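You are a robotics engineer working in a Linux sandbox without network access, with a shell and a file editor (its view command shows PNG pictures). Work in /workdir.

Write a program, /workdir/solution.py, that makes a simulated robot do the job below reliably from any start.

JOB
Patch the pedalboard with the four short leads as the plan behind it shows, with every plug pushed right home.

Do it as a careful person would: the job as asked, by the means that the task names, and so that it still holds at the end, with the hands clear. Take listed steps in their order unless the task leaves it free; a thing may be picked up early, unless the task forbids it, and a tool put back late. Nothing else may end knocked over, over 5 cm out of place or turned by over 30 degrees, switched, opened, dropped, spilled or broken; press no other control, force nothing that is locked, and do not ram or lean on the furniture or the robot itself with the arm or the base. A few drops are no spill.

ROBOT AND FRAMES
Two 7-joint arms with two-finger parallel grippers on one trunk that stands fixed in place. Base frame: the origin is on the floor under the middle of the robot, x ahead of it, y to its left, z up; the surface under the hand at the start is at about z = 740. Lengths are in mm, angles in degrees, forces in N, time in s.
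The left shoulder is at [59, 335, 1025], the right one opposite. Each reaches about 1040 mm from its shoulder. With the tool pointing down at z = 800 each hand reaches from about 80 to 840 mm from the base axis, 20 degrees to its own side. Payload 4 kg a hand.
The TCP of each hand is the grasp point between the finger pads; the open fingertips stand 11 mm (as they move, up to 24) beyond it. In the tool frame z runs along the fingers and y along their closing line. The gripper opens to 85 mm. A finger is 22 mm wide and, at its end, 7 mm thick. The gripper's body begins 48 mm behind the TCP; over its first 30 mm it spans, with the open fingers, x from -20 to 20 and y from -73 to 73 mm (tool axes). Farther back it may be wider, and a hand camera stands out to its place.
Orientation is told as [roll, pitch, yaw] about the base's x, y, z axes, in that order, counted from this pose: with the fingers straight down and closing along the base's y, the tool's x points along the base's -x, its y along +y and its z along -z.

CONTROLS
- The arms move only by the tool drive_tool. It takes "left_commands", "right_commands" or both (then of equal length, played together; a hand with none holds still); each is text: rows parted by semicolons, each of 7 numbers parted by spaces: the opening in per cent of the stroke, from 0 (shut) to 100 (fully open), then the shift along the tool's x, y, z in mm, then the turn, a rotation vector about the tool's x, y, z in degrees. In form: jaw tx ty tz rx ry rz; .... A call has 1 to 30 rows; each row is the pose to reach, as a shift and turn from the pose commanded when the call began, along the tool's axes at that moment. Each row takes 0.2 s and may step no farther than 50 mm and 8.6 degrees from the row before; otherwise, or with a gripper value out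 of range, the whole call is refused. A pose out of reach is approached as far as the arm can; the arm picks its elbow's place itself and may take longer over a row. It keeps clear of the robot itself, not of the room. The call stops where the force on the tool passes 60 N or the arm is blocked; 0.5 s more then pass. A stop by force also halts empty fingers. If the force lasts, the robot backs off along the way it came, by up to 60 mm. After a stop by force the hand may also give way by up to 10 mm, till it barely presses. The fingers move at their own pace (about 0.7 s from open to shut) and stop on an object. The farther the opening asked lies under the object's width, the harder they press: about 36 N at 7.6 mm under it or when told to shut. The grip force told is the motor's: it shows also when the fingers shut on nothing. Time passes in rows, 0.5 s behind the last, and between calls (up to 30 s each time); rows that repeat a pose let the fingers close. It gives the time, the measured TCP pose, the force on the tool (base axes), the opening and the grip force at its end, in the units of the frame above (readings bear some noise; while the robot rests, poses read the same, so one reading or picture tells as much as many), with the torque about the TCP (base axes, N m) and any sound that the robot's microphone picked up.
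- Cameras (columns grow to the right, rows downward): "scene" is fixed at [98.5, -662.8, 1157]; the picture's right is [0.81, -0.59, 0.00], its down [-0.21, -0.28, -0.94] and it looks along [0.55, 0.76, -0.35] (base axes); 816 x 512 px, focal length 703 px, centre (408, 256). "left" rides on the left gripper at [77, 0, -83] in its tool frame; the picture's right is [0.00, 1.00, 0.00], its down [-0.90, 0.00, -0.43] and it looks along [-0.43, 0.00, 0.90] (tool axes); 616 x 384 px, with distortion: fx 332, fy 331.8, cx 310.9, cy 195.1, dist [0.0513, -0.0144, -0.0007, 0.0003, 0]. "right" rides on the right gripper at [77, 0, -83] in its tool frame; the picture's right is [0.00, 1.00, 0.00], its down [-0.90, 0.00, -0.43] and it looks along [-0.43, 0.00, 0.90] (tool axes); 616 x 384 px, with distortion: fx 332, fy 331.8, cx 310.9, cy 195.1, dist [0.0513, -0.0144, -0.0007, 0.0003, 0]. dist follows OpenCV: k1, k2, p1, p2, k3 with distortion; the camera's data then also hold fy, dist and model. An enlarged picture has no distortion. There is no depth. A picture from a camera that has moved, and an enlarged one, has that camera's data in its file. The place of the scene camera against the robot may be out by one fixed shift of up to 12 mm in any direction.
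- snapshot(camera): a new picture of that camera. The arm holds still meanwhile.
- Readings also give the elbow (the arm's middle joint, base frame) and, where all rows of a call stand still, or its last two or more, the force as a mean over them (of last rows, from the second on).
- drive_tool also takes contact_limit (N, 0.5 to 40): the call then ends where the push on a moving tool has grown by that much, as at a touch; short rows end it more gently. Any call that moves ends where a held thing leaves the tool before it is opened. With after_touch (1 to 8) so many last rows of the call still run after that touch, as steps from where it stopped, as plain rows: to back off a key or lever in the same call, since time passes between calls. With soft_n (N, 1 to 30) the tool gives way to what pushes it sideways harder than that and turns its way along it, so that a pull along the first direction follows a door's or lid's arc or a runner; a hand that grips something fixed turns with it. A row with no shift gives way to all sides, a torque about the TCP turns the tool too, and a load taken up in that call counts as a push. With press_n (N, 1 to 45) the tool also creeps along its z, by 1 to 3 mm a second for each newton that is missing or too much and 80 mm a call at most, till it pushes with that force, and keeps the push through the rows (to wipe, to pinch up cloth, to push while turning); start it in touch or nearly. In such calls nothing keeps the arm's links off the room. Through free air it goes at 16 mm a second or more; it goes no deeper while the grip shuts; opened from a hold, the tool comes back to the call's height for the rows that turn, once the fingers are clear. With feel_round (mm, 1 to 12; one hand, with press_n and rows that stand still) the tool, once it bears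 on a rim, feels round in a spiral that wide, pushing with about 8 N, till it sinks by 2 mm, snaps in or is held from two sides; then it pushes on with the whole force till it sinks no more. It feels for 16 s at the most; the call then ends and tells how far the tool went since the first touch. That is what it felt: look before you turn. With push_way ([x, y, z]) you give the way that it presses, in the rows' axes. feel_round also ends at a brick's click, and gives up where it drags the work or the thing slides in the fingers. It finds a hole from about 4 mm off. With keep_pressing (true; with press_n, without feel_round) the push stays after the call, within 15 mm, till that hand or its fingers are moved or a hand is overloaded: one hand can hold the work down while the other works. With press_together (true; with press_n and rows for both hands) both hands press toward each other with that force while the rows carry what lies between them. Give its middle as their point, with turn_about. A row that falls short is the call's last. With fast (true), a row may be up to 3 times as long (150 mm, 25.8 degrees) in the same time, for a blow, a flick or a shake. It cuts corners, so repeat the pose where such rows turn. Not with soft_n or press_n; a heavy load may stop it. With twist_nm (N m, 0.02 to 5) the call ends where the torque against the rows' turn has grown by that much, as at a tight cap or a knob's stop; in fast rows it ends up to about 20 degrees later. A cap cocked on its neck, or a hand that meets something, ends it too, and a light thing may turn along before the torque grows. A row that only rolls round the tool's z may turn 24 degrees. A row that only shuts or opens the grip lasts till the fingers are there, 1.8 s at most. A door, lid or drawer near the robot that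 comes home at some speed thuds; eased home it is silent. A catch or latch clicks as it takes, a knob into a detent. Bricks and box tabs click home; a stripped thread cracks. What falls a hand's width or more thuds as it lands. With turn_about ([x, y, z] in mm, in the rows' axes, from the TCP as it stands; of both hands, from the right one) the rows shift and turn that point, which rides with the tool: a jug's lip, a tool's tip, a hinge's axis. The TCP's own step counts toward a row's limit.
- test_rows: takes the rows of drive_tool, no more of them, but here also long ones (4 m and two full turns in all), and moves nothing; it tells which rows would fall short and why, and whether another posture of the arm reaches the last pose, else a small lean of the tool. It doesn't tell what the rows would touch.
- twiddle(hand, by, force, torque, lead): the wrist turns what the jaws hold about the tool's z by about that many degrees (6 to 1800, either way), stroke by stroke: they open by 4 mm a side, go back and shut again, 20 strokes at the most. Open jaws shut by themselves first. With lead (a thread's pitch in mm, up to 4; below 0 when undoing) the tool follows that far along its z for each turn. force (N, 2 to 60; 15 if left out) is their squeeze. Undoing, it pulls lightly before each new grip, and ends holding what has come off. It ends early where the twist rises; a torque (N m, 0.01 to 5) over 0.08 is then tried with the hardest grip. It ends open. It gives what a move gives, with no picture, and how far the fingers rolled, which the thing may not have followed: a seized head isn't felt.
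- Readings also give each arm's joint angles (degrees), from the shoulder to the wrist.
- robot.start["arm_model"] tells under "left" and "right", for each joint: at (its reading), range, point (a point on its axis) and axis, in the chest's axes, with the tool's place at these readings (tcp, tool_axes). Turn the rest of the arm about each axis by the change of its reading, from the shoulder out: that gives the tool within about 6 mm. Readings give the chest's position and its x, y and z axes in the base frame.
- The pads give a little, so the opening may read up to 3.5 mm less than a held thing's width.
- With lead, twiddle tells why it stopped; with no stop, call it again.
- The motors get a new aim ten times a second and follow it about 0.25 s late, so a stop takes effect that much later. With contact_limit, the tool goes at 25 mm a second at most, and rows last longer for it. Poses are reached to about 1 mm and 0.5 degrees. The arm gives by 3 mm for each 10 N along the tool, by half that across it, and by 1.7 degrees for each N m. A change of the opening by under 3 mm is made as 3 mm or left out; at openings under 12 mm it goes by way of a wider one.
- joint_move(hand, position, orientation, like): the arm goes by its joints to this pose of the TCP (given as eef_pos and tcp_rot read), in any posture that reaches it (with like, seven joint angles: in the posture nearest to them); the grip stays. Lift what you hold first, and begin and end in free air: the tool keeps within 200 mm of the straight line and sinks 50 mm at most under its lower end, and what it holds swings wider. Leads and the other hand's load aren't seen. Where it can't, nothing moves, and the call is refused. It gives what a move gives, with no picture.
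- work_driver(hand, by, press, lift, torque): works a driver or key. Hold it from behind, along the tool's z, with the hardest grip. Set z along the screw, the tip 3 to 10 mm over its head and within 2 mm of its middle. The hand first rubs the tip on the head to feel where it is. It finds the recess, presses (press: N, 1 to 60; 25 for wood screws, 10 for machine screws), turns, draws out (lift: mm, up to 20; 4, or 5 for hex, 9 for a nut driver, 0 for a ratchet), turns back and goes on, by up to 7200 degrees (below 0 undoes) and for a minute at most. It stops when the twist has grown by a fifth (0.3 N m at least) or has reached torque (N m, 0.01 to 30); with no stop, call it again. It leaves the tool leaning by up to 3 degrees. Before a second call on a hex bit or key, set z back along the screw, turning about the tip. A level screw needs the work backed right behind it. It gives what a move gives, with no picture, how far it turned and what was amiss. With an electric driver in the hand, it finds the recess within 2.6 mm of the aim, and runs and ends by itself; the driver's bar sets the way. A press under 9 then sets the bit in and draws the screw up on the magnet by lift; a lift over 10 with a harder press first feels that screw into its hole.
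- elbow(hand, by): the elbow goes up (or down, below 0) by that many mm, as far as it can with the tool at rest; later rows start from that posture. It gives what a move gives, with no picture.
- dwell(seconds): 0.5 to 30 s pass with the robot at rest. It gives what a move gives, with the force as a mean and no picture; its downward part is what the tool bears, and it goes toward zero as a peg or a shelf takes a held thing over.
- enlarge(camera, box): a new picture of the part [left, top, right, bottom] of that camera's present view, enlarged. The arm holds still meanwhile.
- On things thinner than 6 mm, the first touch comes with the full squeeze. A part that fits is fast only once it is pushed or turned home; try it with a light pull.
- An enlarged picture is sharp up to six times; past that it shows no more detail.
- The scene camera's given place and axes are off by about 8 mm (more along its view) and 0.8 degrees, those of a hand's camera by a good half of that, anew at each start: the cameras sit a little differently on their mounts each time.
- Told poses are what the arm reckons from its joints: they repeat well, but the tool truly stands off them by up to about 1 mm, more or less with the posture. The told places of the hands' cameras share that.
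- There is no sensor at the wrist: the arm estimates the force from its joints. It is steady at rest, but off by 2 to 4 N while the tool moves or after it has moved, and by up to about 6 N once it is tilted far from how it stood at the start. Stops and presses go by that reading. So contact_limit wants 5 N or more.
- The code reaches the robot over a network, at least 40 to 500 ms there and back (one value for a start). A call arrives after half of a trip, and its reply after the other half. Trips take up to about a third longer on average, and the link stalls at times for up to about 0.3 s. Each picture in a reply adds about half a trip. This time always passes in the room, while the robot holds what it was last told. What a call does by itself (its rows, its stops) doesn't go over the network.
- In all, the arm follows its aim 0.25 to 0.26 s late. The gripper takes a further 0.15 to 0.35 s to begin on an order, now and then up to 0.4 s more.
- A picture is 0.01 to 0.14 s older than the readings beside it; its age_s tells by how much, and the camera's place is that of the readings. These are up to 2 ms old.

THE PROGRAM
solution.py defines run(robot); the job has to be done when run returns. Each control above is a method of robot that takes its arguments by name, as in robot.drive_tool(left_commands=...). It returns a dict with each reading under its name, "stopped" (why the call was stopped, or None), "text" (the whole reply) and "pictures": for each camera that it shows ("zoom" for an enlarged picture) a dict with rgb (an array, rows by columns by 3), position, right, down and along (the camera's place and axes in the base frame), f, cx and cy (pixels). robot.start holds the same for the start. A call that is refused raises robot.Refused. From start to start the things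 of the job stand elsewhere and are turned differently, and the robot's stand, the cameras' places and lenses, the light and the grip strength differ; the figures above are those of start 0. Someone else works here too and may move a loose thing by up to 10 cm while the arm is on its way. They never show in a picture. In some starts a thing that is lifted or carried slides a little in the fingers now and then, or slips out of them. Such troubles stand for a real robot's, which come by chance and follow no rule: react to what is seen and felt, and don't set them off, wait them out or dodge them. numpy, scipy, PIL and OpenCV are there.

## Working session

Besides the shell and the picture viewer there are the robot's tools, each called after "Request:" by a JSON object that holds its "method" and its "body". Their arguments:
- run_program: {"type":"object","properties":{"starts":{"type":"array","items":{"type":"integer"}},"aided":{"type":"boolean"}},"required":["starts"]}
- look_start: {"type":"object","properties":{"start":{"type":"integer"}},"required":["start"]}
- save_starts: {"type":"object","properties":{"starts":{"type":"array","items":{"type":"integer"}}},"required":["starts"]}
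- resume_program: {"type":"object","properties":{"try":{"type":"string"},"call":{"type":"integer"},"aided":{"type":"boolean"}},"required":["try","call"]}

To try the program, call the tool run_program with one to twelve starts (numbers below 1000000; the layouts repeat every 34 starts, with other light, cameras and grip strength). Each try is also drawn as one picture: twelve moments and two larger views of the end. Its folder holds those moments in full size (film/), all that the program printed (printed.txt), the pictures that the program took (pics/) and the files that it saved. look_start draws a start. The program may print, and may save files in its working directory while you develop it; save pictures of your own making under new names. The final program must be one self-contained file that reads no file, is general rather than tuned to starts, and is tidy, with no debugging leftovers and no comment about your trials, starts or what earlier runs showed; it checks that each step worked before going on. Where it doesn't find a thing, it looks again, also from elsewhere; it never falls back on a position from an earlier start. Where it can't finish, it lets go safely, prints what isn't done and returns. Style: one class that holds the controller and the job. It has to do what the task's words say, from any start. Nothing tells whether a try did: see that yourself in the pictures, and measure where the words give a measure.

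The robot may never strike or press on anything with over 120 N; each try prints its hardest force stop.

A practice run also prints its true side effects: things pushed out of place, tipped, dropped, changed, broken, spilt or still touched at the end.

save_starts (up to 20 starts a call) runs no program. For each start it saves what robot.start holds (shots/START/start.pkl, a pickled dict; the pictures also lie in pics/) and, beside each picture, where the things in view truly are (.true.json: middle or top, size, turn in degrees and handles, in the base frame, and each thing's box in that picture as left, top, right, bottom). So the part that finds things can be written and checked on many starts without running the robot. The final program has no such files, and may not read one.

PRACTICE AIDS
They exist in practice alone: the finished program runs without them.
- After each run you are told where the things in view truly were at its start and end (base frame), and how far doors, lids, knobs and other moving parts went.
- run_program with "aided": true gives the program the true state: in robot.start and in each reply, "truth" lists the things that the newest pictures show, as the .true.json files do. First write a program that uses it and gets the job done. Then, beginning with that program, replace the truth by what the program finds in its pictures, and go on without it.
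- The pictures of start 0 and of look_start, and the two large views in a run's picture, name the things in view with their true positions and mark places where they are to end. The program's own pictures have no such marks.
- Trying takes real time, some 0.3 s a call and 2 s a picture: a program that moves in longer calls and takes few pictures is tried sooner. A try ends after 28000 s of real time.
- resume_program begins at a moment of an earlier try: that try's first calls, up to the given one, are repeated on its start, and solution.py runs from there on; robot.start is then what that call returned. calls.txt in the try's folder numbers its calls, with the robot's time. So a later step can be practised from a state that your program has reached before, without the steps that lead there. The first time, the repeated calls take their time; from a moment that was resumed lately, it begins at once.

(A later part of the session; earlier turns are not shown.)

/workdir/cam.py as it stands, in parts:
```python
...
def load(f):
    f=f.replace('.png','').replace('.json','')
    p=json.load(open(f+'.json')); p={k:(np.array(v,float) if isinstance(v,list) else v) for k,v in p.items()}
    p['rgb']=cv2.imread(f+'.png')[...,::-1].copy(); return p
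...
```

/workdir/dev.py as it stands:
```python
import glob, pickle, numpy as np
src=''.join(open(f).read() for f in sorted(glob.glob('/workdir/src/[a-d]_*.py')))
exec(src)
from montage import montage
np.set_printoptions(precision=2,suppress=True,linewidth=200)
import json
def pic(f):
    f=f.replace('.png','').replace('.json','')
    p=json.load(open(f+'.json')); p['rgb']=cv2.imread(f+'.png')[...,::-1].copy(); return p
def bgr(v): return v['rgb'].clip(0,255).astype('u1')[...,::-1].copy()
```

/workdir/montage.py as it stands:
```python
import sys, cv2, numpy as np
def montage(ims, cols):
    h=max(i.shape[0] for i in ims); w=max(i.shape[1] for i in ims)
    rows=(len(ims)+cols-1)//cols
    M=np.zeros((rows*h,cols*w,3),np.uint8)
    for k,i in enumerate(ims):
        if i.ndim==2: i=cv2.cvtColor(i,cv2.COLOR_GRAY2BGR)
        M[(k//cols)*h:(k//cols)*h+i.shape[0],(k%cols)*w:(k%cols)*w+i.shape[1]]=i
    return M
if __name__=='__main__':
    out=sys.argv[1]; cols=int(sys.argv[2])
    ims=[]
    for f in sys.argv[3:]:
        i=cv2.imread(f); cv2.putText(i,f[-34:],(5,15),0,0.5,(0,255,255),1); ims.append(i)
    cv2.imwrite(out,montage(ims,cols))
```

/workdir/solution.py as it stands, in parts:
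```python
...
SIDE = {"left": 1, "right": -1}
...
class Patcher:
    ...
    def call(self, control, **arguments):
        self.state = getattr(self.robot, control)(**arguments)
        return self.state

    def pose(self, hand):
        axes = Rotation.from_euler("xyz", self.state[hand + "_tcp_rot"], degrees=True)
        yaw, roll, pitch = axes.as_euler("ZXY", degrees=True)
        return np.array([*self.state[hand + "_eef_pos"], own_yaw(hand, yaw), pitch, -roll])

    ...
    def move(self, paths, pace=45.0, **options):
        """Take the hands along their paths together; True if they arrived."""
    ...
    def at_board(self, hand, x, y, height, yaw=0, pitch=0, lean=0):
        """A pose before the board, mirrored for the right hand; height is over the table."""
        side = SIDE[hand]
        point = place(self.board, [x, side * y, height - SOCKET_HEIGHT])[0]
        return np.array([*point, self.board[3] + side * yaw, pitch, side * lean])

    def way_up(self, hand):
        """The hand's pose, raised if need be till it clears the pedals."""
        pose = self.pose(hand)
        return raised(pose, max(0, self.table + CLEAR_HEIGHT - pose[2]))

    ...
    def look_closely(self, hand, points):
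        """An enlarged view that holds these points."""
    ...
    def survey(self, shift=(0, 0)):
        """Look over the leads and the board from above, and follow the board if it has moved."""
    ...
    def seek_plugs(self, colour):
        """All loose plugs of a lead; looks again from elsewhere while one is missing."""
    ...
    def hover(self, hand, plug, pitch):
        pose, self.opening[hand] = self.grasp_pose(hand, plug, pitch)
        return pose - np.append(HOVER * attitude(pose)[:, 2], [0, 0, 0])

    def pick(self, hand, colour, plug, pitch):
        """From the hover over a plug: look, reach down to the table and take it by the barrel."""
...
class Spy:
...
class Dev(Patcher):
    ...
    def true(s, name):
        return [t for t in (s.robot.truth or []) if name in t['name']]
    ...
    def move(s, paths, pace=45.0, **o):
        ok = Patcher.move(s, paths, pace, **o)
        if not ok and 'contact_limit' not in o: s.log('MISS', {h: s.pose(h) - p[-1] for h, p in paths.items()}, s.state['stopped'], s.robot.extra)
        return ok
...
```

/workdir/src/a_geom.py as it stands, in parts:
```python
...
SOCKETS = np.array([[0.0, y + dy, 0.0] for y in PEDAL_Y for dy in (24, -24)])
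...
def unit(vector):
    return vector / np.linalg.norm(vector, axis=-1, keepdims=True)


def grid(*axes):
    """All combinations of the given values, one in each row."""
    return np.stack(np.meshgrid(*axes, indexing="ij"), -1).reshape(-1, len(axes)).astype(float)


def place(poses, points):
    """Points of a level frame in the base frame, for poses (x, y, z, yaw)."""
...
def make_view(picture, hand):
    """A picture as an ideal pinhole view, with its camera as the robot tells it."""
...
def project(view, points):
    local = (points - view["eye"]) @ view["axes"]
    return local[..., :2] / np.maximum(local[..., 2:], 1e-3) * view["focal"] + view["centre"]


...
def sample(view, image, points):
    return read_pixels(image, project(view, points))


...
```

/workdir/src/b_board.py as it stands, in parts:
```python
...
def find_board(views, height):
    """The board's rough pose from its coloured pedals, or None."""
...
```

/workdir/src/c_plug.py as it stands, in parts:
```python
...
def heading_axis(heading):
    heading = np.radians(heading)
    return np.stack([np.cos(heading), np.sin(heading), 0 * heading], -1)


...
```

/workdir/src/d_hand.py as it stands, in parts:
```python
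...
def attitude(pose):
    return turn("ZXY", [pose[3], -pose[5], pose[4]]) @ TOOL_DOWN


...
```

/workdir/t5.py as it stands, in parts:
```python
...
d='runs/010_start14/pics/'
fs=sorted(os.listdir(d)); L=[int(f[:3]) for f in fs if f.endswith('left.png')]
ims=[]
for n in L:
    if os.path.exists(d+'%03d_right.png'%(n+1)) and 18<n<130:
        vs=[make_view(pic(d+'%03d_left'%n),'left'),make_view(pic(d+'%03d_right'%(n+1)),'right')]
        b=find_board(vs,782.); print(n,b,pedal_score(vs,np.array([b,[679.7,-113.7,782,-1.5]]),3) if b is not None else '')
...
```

View /workdir/v/b.png

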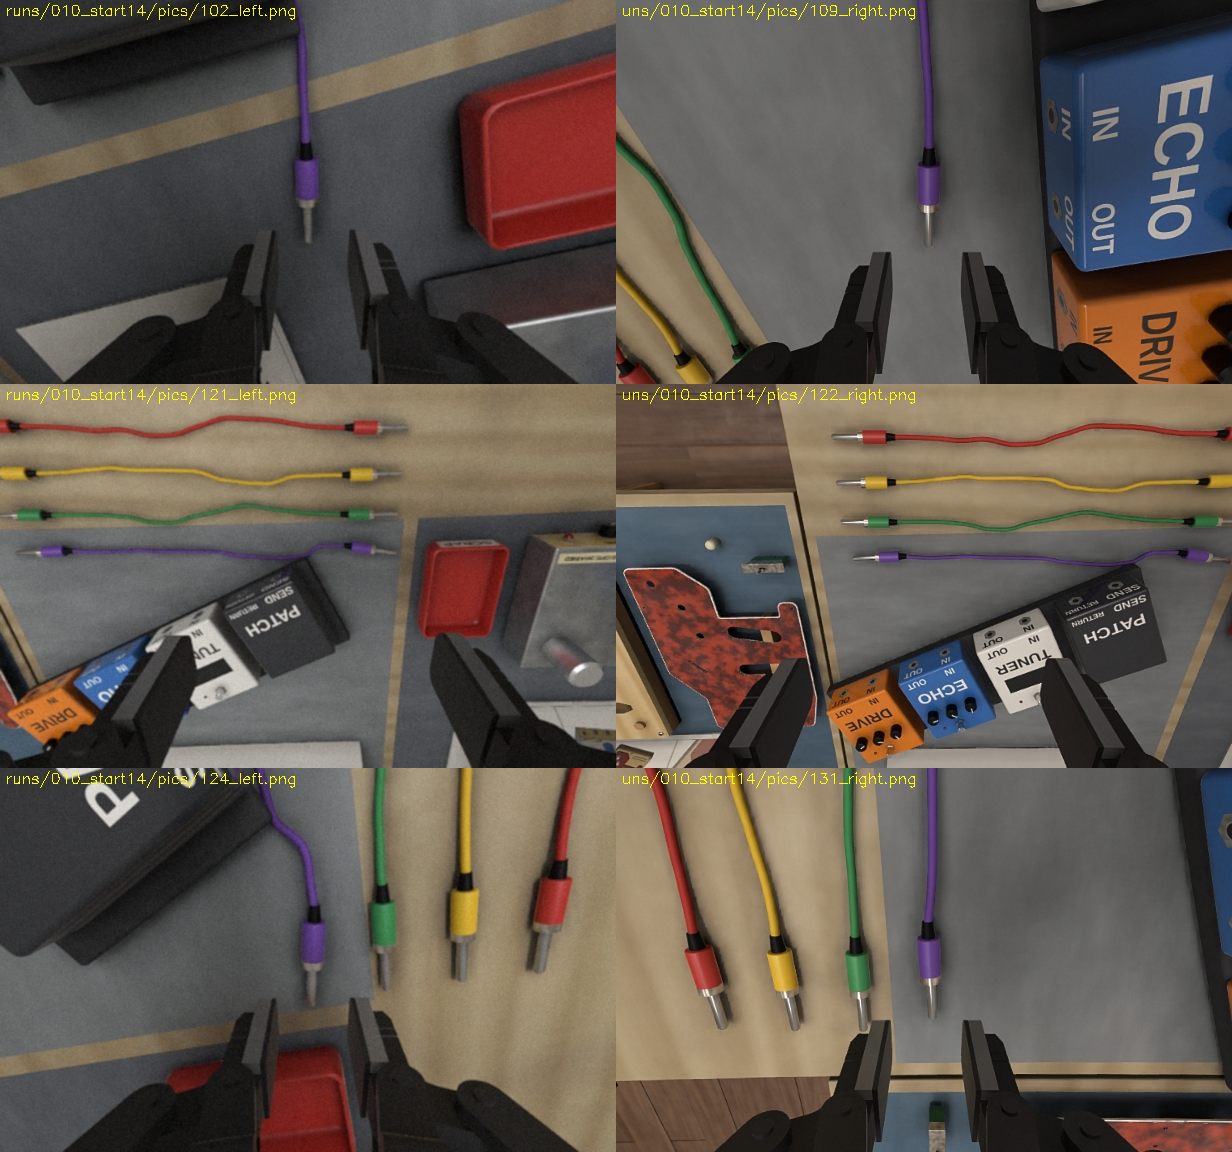

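```bash
cd /workdir && cat > t6.py <<'EOF'
from dev import *
bd,data=pickle.load(open('runs/008_start14/data.pkl','rb'))
b=np.array([680,-114,780,-1.3])
ims=[]
for d in data:
    if d[1]=='left' and d[0] in('cal0','cal1','cal2','cal4'):
        v=make_view(d[2],d[1]); u=project(v,place(b,[0,225,-35]))[0].round().astype(int)
        im=(255*(v['rgb'].clip(0,255)/255)**.6).astype('u1')[...,::-1]
        im=cv2.copyMakeBorder(im,100,100,100,100,0); ims.append(cv2.resize(im[u[1]+50:u[1]+150,u[0]+25:u[0]+175],None,fx=4,fy=4,interpolation=cv2.INTER_CUBIC))
for f,u in (('124_left',(265,45)),('122_right',(515,185))):
    im=cv2.imread('runs/010_start14/pics/%s.png'%f); im=(255*(im/255.)**.6).astype('u1')
    im=cv2.copyMakeBorder(im,100,100,100,100,0); ims.append(cv2.resize(im[u[1]+50:u[1]+150,u[0]+25:u[0]+175],None,fx=4,fy=4,interpolation=cv2.INTER_CUBIC))
cv2.imwrite('v/b.png',montage(ims,3))
EOF
python3 t6.py; ls runs/003_start0/pics/*zoom*
```

```text
runs/003_start0/pics/003_zoom.json
runs/003_start0/pics/003_zoom.png
runs/003_start0/pics/007_zoom.json
runs/003_start0/pics/007_zoom.png
runs/003_start0/pics/010_zoom.json
runs/003_start0/pics/010_zoom.png
runs/003_start0/pics/015_zoom.json
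runs/003_start0/pics/015_zoom.png
runs/003_start0/pics/018_zoom.json
runs/003_start0/pics/018_zoom.png
```

View /workdir/v/b.png

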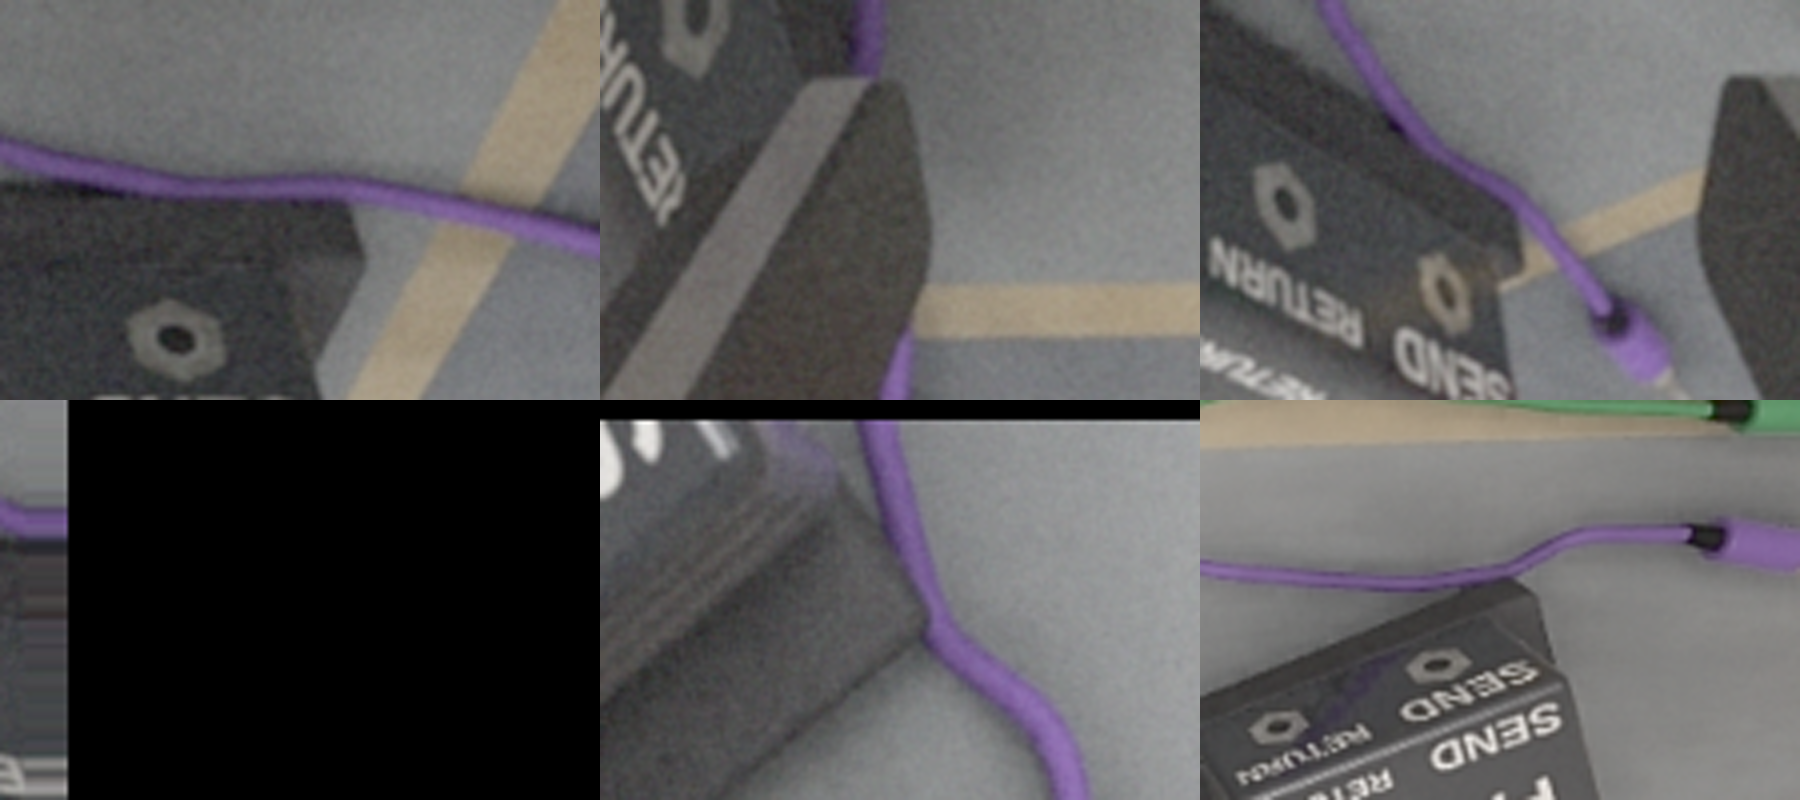

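```bash
cd /workdir && cat > exp.sh <<'EOF'
#!/bin/bash
# builds solution.py with an experiment file appended
cd /workdir; cat src/[a-z]_*.py "$1" > solution.py; python3 -m py_compile solution.py
EOF
chmod +x exp.sh; cat > x1.py <<'EOF'

def run(robot):
    d = Dev(Spy(robot)); d.data = []
    d.board=np.array([679.7,-113.7,781.9,-1.5]); d.mounts={'left':np.array([-2.9,0.9,-2.,-0.5,0.5,0.7]),'right':np.array([0.9,-6.8,-5.3,-0.1,-0.2,-0.1])}
    c=place(d.board,[0,235,-37])[0]
    h='left'; d.opening[h]=85
    for k,(p) in enumerate([(-70,235,60,0,-35,0),(-40,250,75,-25,-25,25),(-70,170,70,30,-30,0)]):
        d.move({h:[d.at_board(h,*p)]})
        v=d.look_closely(h,[c-[0,30,0],c+[0,30,15]])
    d.survey()
    plugs=dict(zip(SIDE,d.seek_plugs('purple')))
    d.move({h:[d.way_up(h),d.hover(h,plugs[h],0)]})
    print(d.pick(h,'purple',plugs[h],0))
    p=d.pose(h)
    o='right'
    d.move({o:[d.at_board(o,-100,-110,110,-35,-25,20)]})
    for dd in ([0,0,0],[0,0,10],[0,0,25],[0,0,40],[-15,0,40],[-30,0,40],[-50,0,40],[-70,0,40]):
        d.move({h:[p+[*dd,0,0,0]]},pace=10); d.call('dwell',seconds=.5)
        v=d.look_closely(o,[c-[20,40,0],c+[0,40,25]])
        print(dd,d.state['left_mean force'],[(t['centre'],t['yaw'],t['tilt'],t['foot_top_z']) for t in d.true('pedalboard')])
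EOF
./exp.sh x1.py
```

```text
(no output)
```

Request:
{"method": "resume_program", "body": {"try": "010_start14", "call": 22, "aided": true}}

```text
start 14: the program ran to its end; ended at 106 s after 41 calls; force stops 0; side effects: patch purple lead a is still touched; picture: runs/011_start14/film.png
truly, at the start (base frame, mm): red patch lead middle [454.0, -64.0, 743.0]; red jack plug middle [431.0, 142.0, 747.0], turned 166.0 degrees; red jack plug middle [477.0, -269.0, 747.0], turned 175.0 degrees; yellow patch lead middle [534.0, -97.0, 743.0]; yellow jack plug middle [538.0, 110.0, 747.0], turned 173.0 degrees; yellow jack plug middle [529.0, -304.0, 747.0], turned 2.0 degrees; green patch lead middle [586.0, -88.0, 743.0]; green jack plug middle [593.0, 119.0, 747.0], turned 159.0 degrees; green jack plug middle [580.0, -295.0, 747.0], turned 20.0 degrees; purple patch lead middle [660.0, 9.0, 743.0]; purple jack plug middle [709.0, 210.0, 747.0], turned -8.0 degrees; purple jack plug middle [610.0, -192.0, 747.0], turned 156.0 degrees; red scrap tray middle [548.0, 220.0, 756.0], turned -90.0 degrees; green blade switch middle [483.0, -445.0, 763.0], turned -90.0 degrees; cream switch tip middle [458.0, -510.0, 748.0], turned -90.0 degrees; blue shielding can middle [525.0, 415.0, 841.0], turned -90.0 degrees
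truly, at the end (base frame, mm): red patch lead middle [454.0, -64.0, 743.0]; red jack plug middle [431.0, 142.0, 747.0], turned 166.0 degrees; red jack plug middle [477.0, -269.0, 747.0], turned 175.0 degrees; yellow patch lead middle [534.0, -97.0, 743.0]; yellow jack plug middle [538.0, 110.0, 747.0], turned 173.0 degrees; yellow jack plug middle [529.0, -304.0, 747.0], turned 2.0 degrees; green patch lead middle [586.0, -88.0, 743.0]; green jack plug middle [593.0, 119.0, 747.0], turned 159.0 degrees; green jack plug middle [580.0, -295.0, 747.0], turned 20.0 degrees; purple patch lead middle [653.0, 23.0, 748.0]; purple jack plug middle [641.0, 209.0, 788.0], turned 151.0 degrees; purple jack plug middle [617.0, -176.0, 747.0], turned -2.0 degrees; red scrap tray middle [548.0, 220.0, 756.0], turned -90.0 degrees; pedalboard middle [742.0, -116.0, 781.0], turned -89.0 degrees; blue shielding can middle [525.0, 415.0, 841.0], turned -90.0 degrees; valve amplifier chassis middle [556.0, 470.0, 803.0], turned -90.0 degrees
True
[0, 0, 0] [-1.66, -1.43, -0.67] [([750.0, -114.0, 781.0], -91.0, 0, [740.0, 823.0])]
[0, 0, 10] [-0.2, -3.23, -2.4] [([750.0, -114.0, 781.0], -91.0, 0, [740.0, 823.0])]
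[0, 0, 25] [-1.49, -7.66, -5.75] [([750.0, -114.0, 781.0], -91.0, 0, [740.0, 823.0])]
[0, 0, 40] [-1.3, -8.64, -7.94] [([752.0, -114.0, 781.0], -92.0, 0, [740.0, 823.0])]
[-15, 0, 40] [1.38, -9.27, -8.81] [([752.0, -114.0, 781.0], -92.0, 0, [740.0, 823.0])]
[-30, 0, 40] [2.92, -8.05, -8.9] [([751.0, -114.0, 781.0], -91.0, 0, [740.0, 823.0])]
[-50, 0, 40] [5.07, -8.0, -7.47] [([747.0, -115.0, 781.0], -90.0, 0, [740.0, 823.0])]
[-70, 0, 40] [5.29, -7.32, -6.01] [([742.0, -116.0, 781.0], -89.0, 0, [740.0, 823.0])]
```

```bash
cd /workdir && python3 - <<'EOF'
import glob,cv2
from montage import montage
fs=sorted(glob.glob('runs/011_start14/pics/*zoom.png'))
fs=fs[:4]+fs[5:7]+fs[8:11]
cv2.imwrite('v/b.png',montage([(255*(cv2.imread(f)/255.)**.6).astype('u1') for f in fs],3))
EOF
```

```text
(no output)
```

View /workdir/v/b.png

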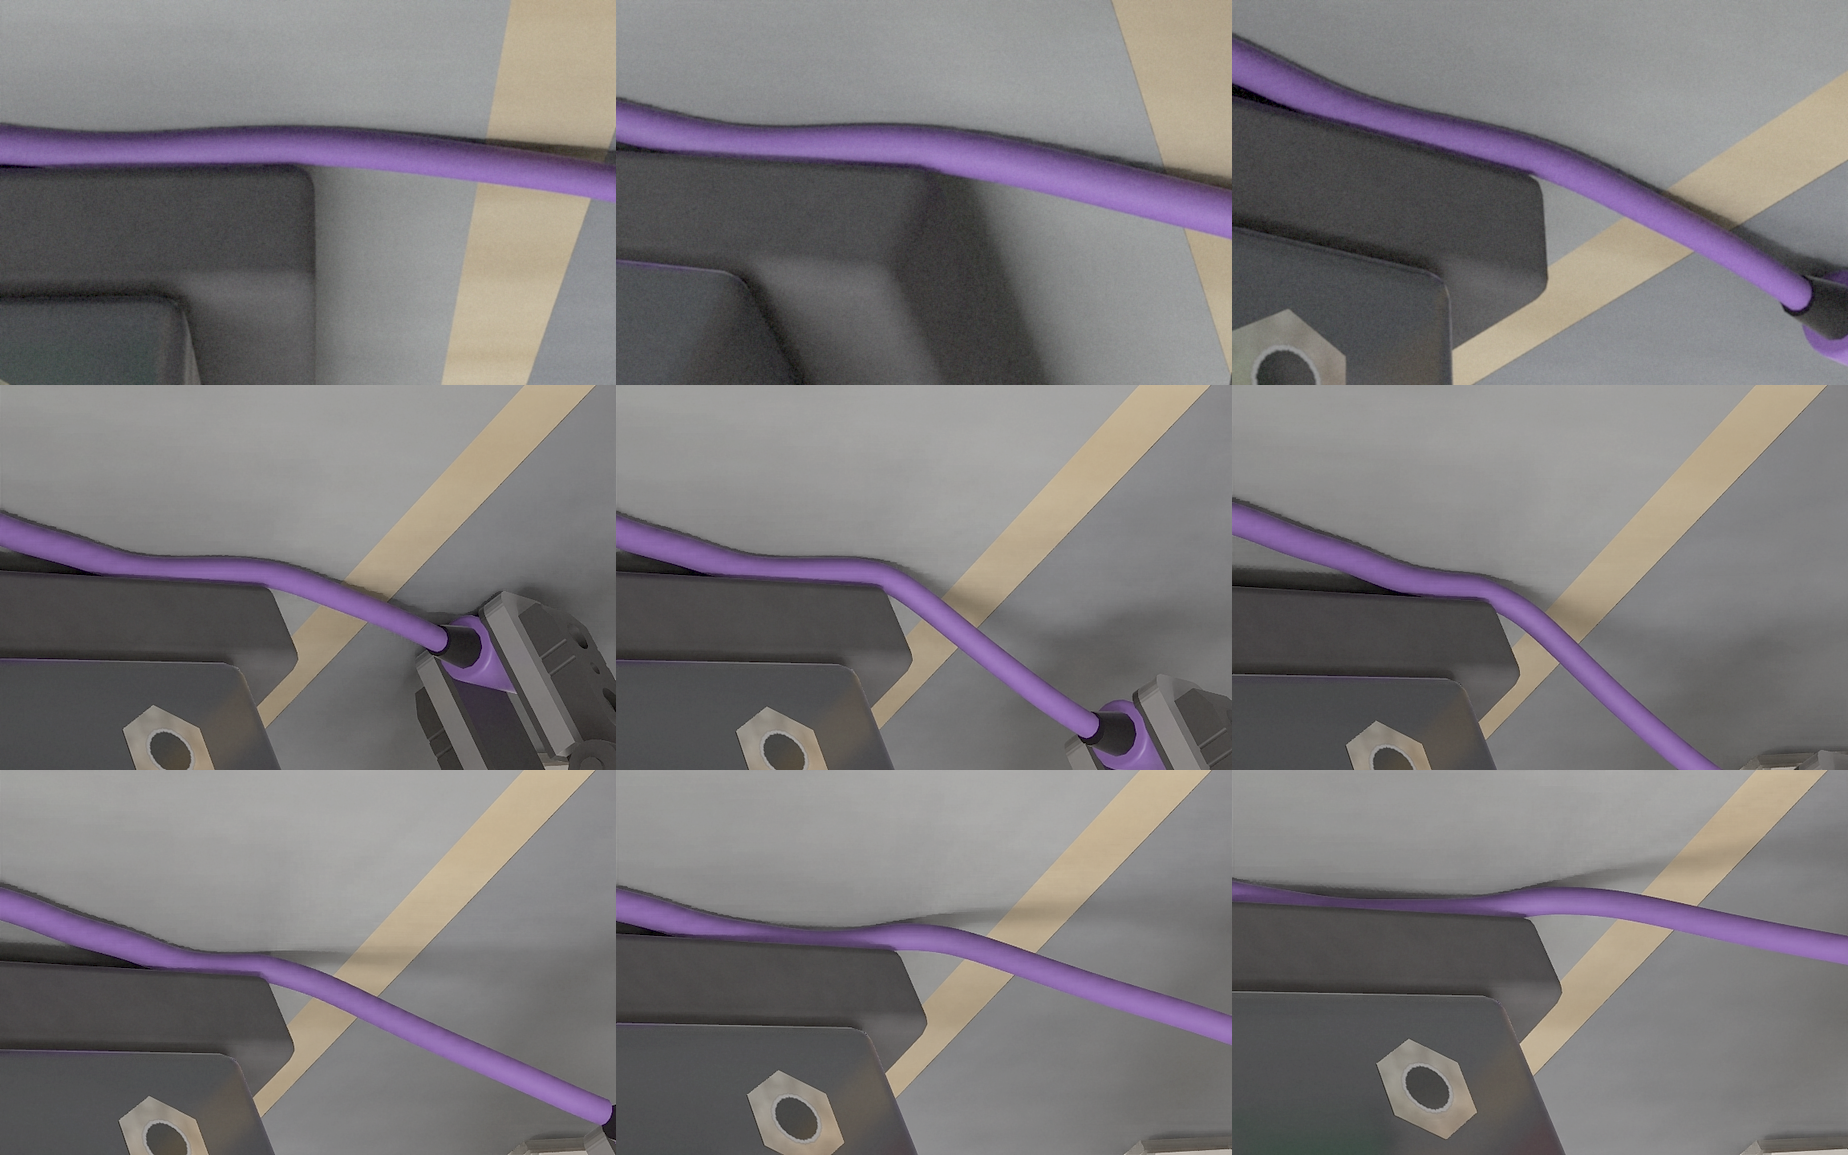

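```bash
cd /workdir && cat > top.py <<'EOF'
# top views of all surveys of a run: python3 top.py run first cols
from dev import *
import os,sys
def tops(run,first=0,last=9999,scale=1.6):
    d=f'runs/{run}/pics/'; fs=sorted(os.listdir(d)); L=[int(f[:3]) for f in fs if f.endswith('left.png')]
    ims=[]; b=None
    for n in L:
        if os.path.exists(d+'%03d_right.png'%(n+1)) and first<=n<=last:
            vs=[make_view(pic(d+'%03d_left'%n),'left'),make_view(pic(d+'%03d_right'%(n+1)),'right')]
            if vs[0]['eye'][2]<1120: continue
            if b is None: b=find_board(vs,781.)
            xs=np.arange(30,-400,-scale);ys=np.arange(330,-330,-scale)
            P=place(b,grid(xs,ys,[-36])).reshape(len(xs),len(ys),3)
            a=[sample(v,v['rgb'],P) for v in vs]; k=len(ys)//2
            im=np.hstack([a[0][:,:k],a[1][:,k:]]).clip(0,255).astype('u1')[...,::-1].copy()
            cv2.putText(im,f'{run} {n}',(3,im.shape[0]-5),0,.45,(0,0,0),1); ims.append(im)
    return ims
if __name__=='__main__':
    ims=[]
    for r in sys.argv[3:]: ims+=tops(r,int(sys.argv[1]))
    cv2.imwrite('v/b.png',montage(ims,int(sys.argv[2])))
EOF
python3 top.py 130 4 010_start0 010_start3
```

```text
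(no output)
```

View /workdir/v/b.png

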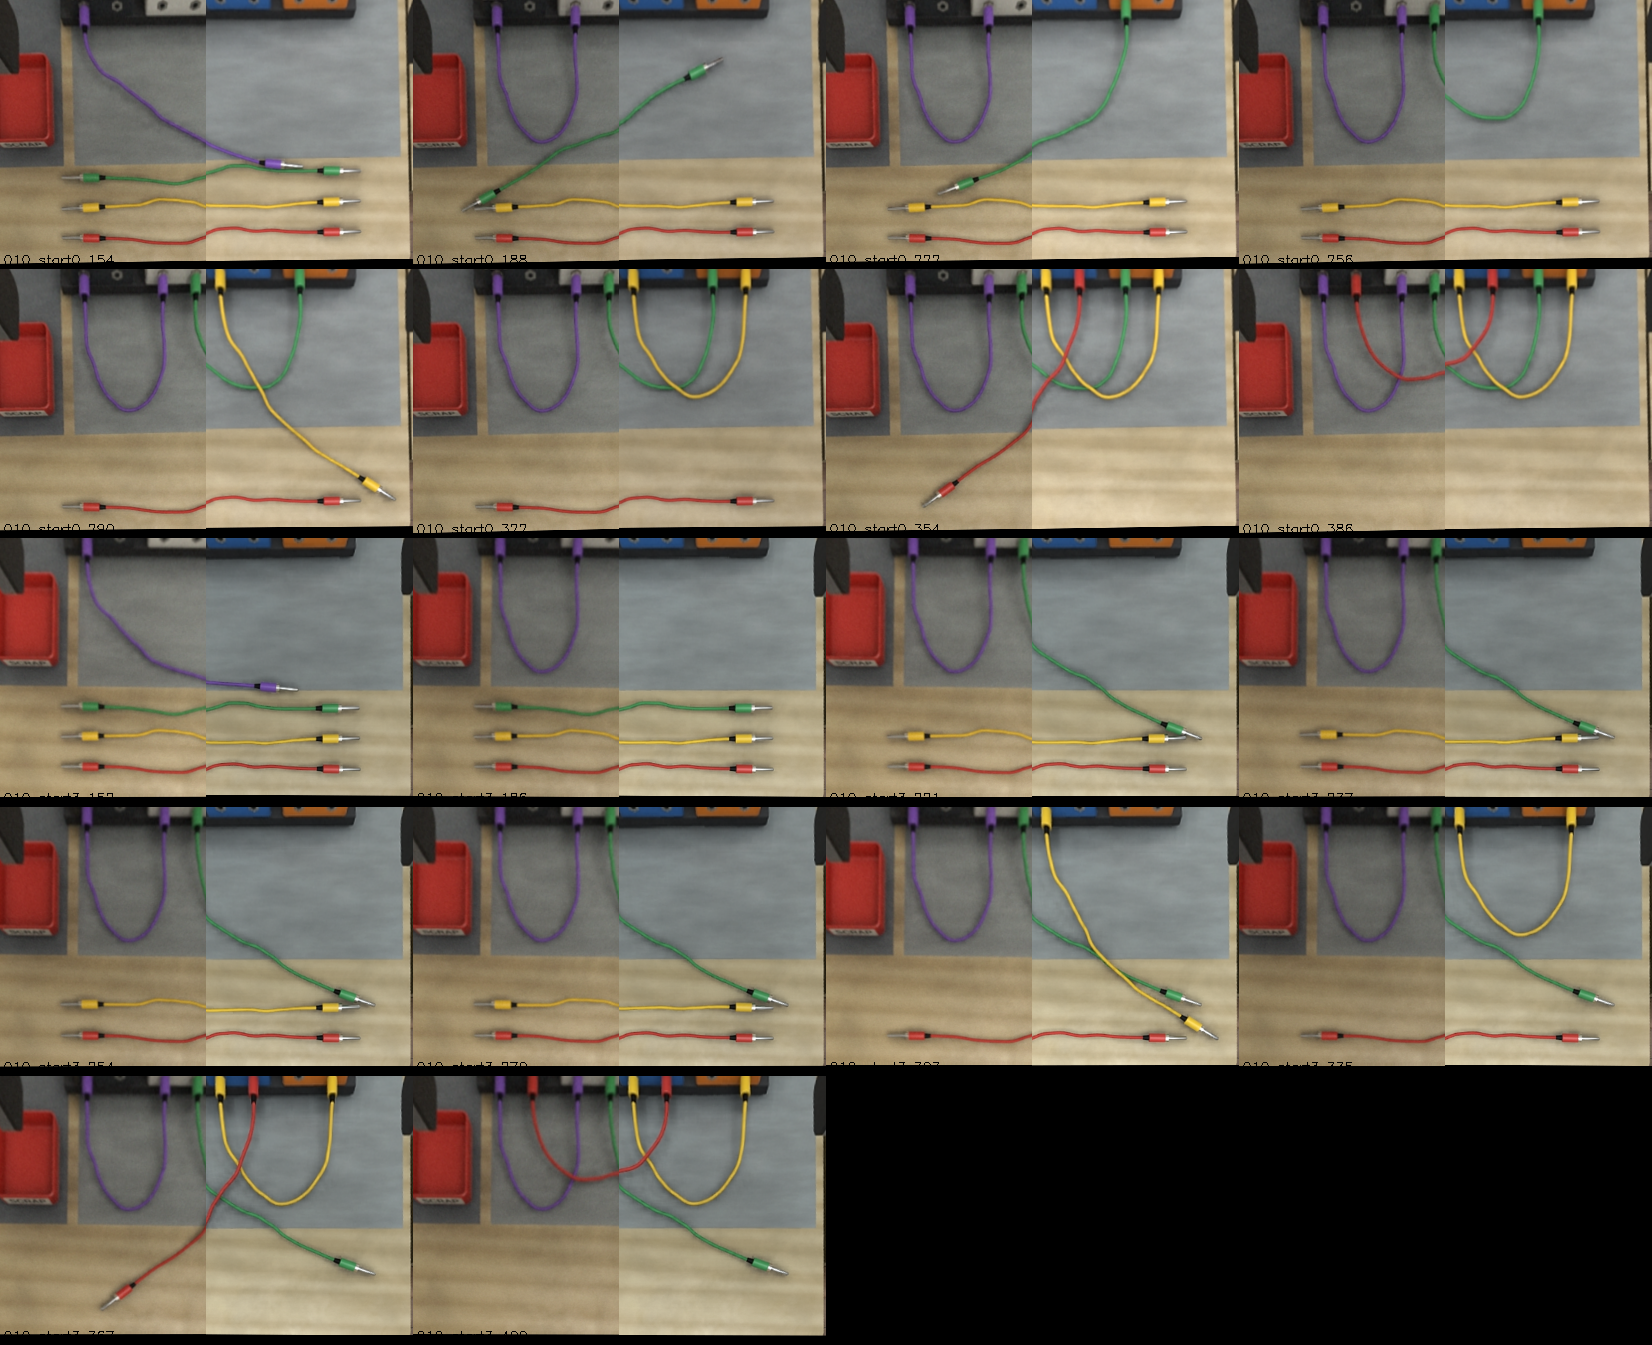

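```bash
cd /workdir && python3 - <<'EOF'
from dev import *
D=pickle.load(open('runs/010_start0/data.pkl','rb'))
A=[d for d in D if d['tag']=='align'][1::2]; H=[d for d in D if d['tag']=='home']
ims=[cv2.resize(bgr(d['views'][1]),(462,288),interpolation=cv2.INTER_AREA) for d in A]+[cv2.resize(bgr(d['views'][1]),(462,288),interpolation=cv2.INTER_AREA) for d in H[:4]]+[cv2.resize(bgr(d['views'][0]),(462,288),interpolation=cv2.INTER_AREA) for d in A[:2]+A[6:7]+H[:1]]
cv2.imwrite('v/b.png',montage(ims,4)); print(A[0]['views'][0]['focal'],A[0]['views'][1]['focal'])
EOF
```

```text
[658.4 658.4] [621.1 621.1]
```

View /workdir/v/b.png

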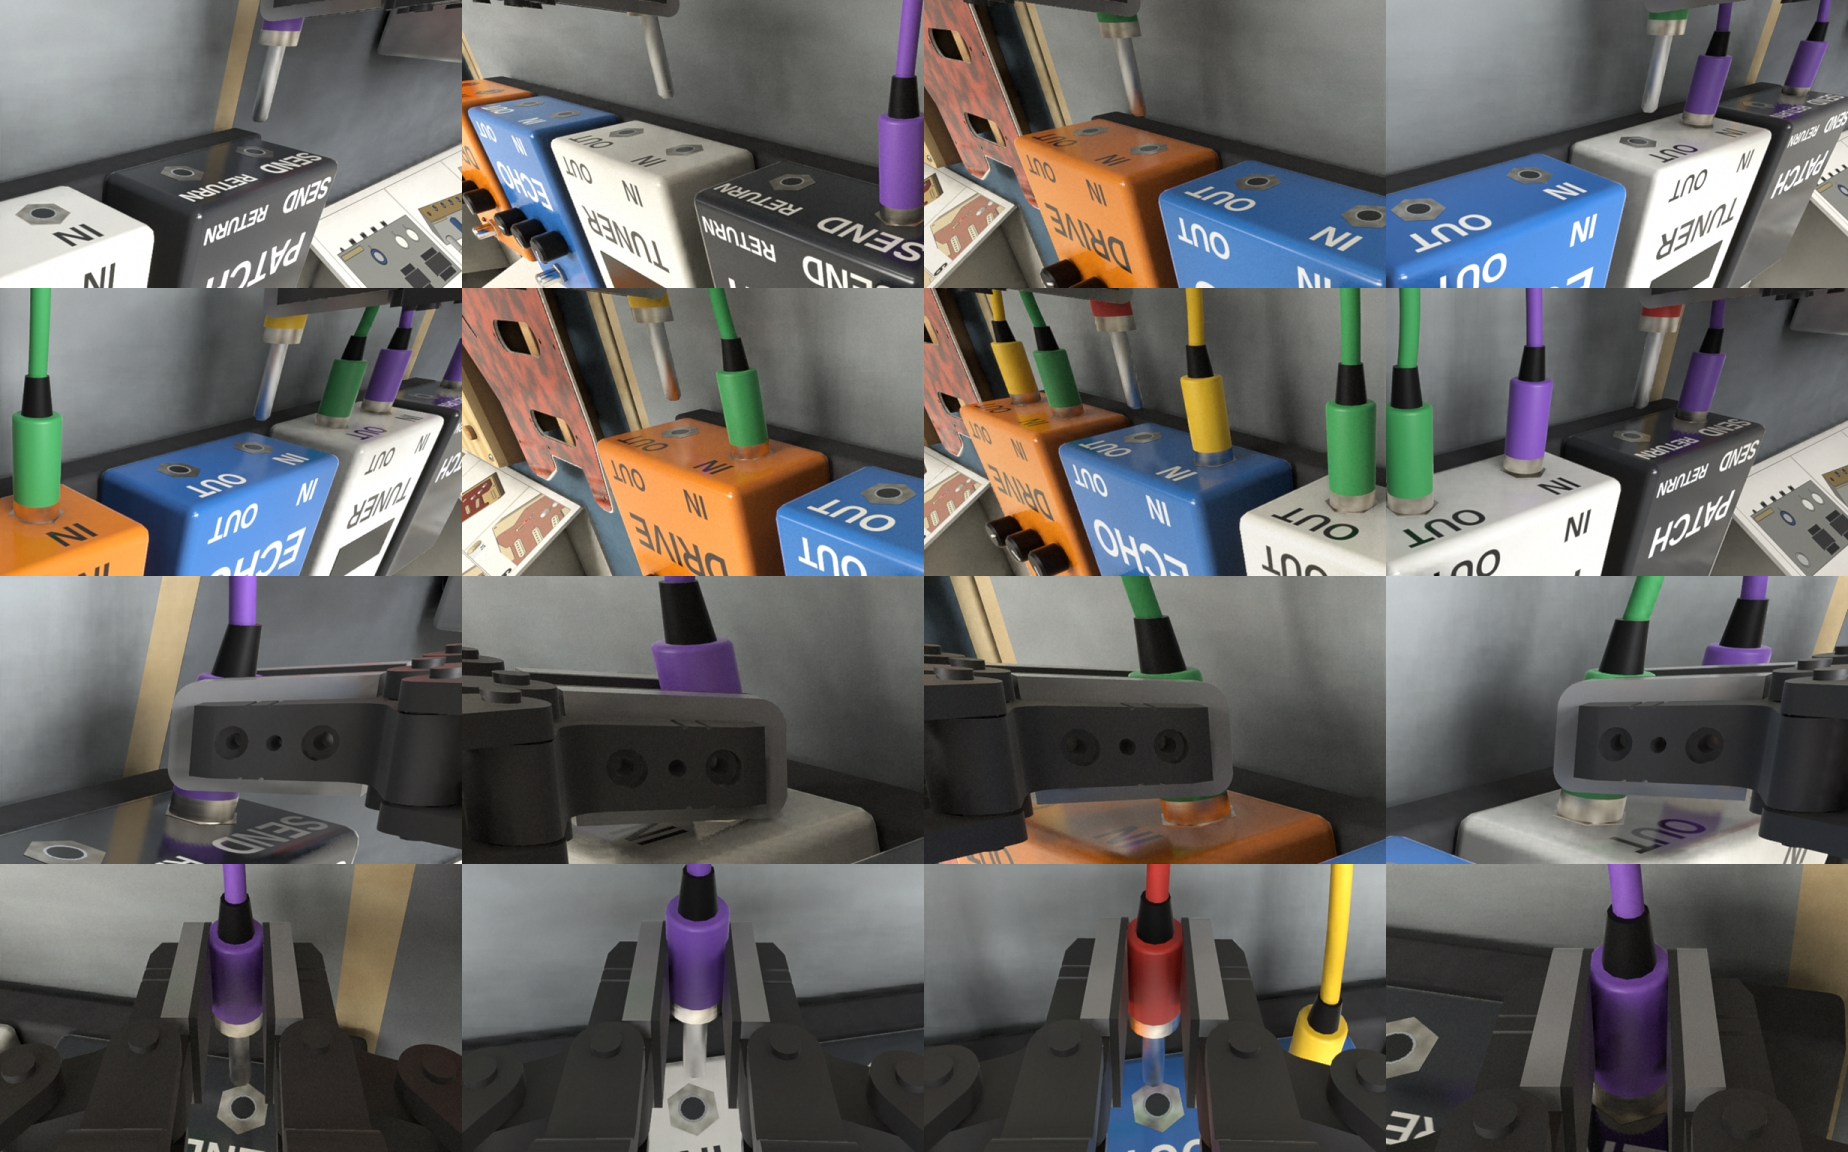

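```bash
cd /workdir && python3 - <<'EOF'
from dev import *
D=pickle.load(open('runs/010_start0/data.pkl','rb'))
A=[d for d in D if d['tag']=='align'][1::2]
ims=[]
def unroll(v,mid,a):
    # picture in plug coordinates (along, across) on the plane through the axis facing the camera
    be=unit(np.cross(a,v['eye']-mid)); s=np.arange(-32,55,.1); t=np.arange(-12,12,.1)
    P=mid+s[None,:,None]*a+t[:,None,None]*be
    im=sample(v,v['rgb'].astype('f'),P).clip(0,255); im=(255*(im/255)**.7).astype('u1')[...,::-1].copy()
    for x in (-22.5,-12.5,12.5,17.5,47.5): cv2.line(im,(int((x+32)*10),0),(int((x+32)*10),55),(0,255,255),1); cv2.line(im,(int((x+32)*10),185),(int((x+32)*10),240),(0,255,255),1)
    for y in (-7,-3.2,3.2,7): cv2.line(im,(0,int((y+12)*10)),(30,int((y+12)*10)),(0,255,255),1); cv2.line(im,(840,int((y+12)*10)),(870,int((y+12)*10)),(0,255,255),1)
    cv2.putText(im,'%.0f'%np.degrees(np.arcsin(unit(v['eye']-mid)@a)),(5,20),0,.6,(0,0,255),2)
    return im
for k,s in ((7,2),(5,6),(6,4),(6,3)):
    d=A[k]; ims.append(unroll(d['views'][1],place(d['board'],SOCKETS[s]-[17.5,0,0])[0],heading_axis(d['board'][3])))
for k in (0,2,4,6):
    d=A[k]; p=d['pose']; m=p[:3]+attitude(p)@d['held'][0]
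    for v in d['views']: ims.append(unroll(v,m,heading_axis(d['board'][3])))
cv2.imwrite('v/b.png',montage(ims,2))
EOF
```

```text
(no output)
```

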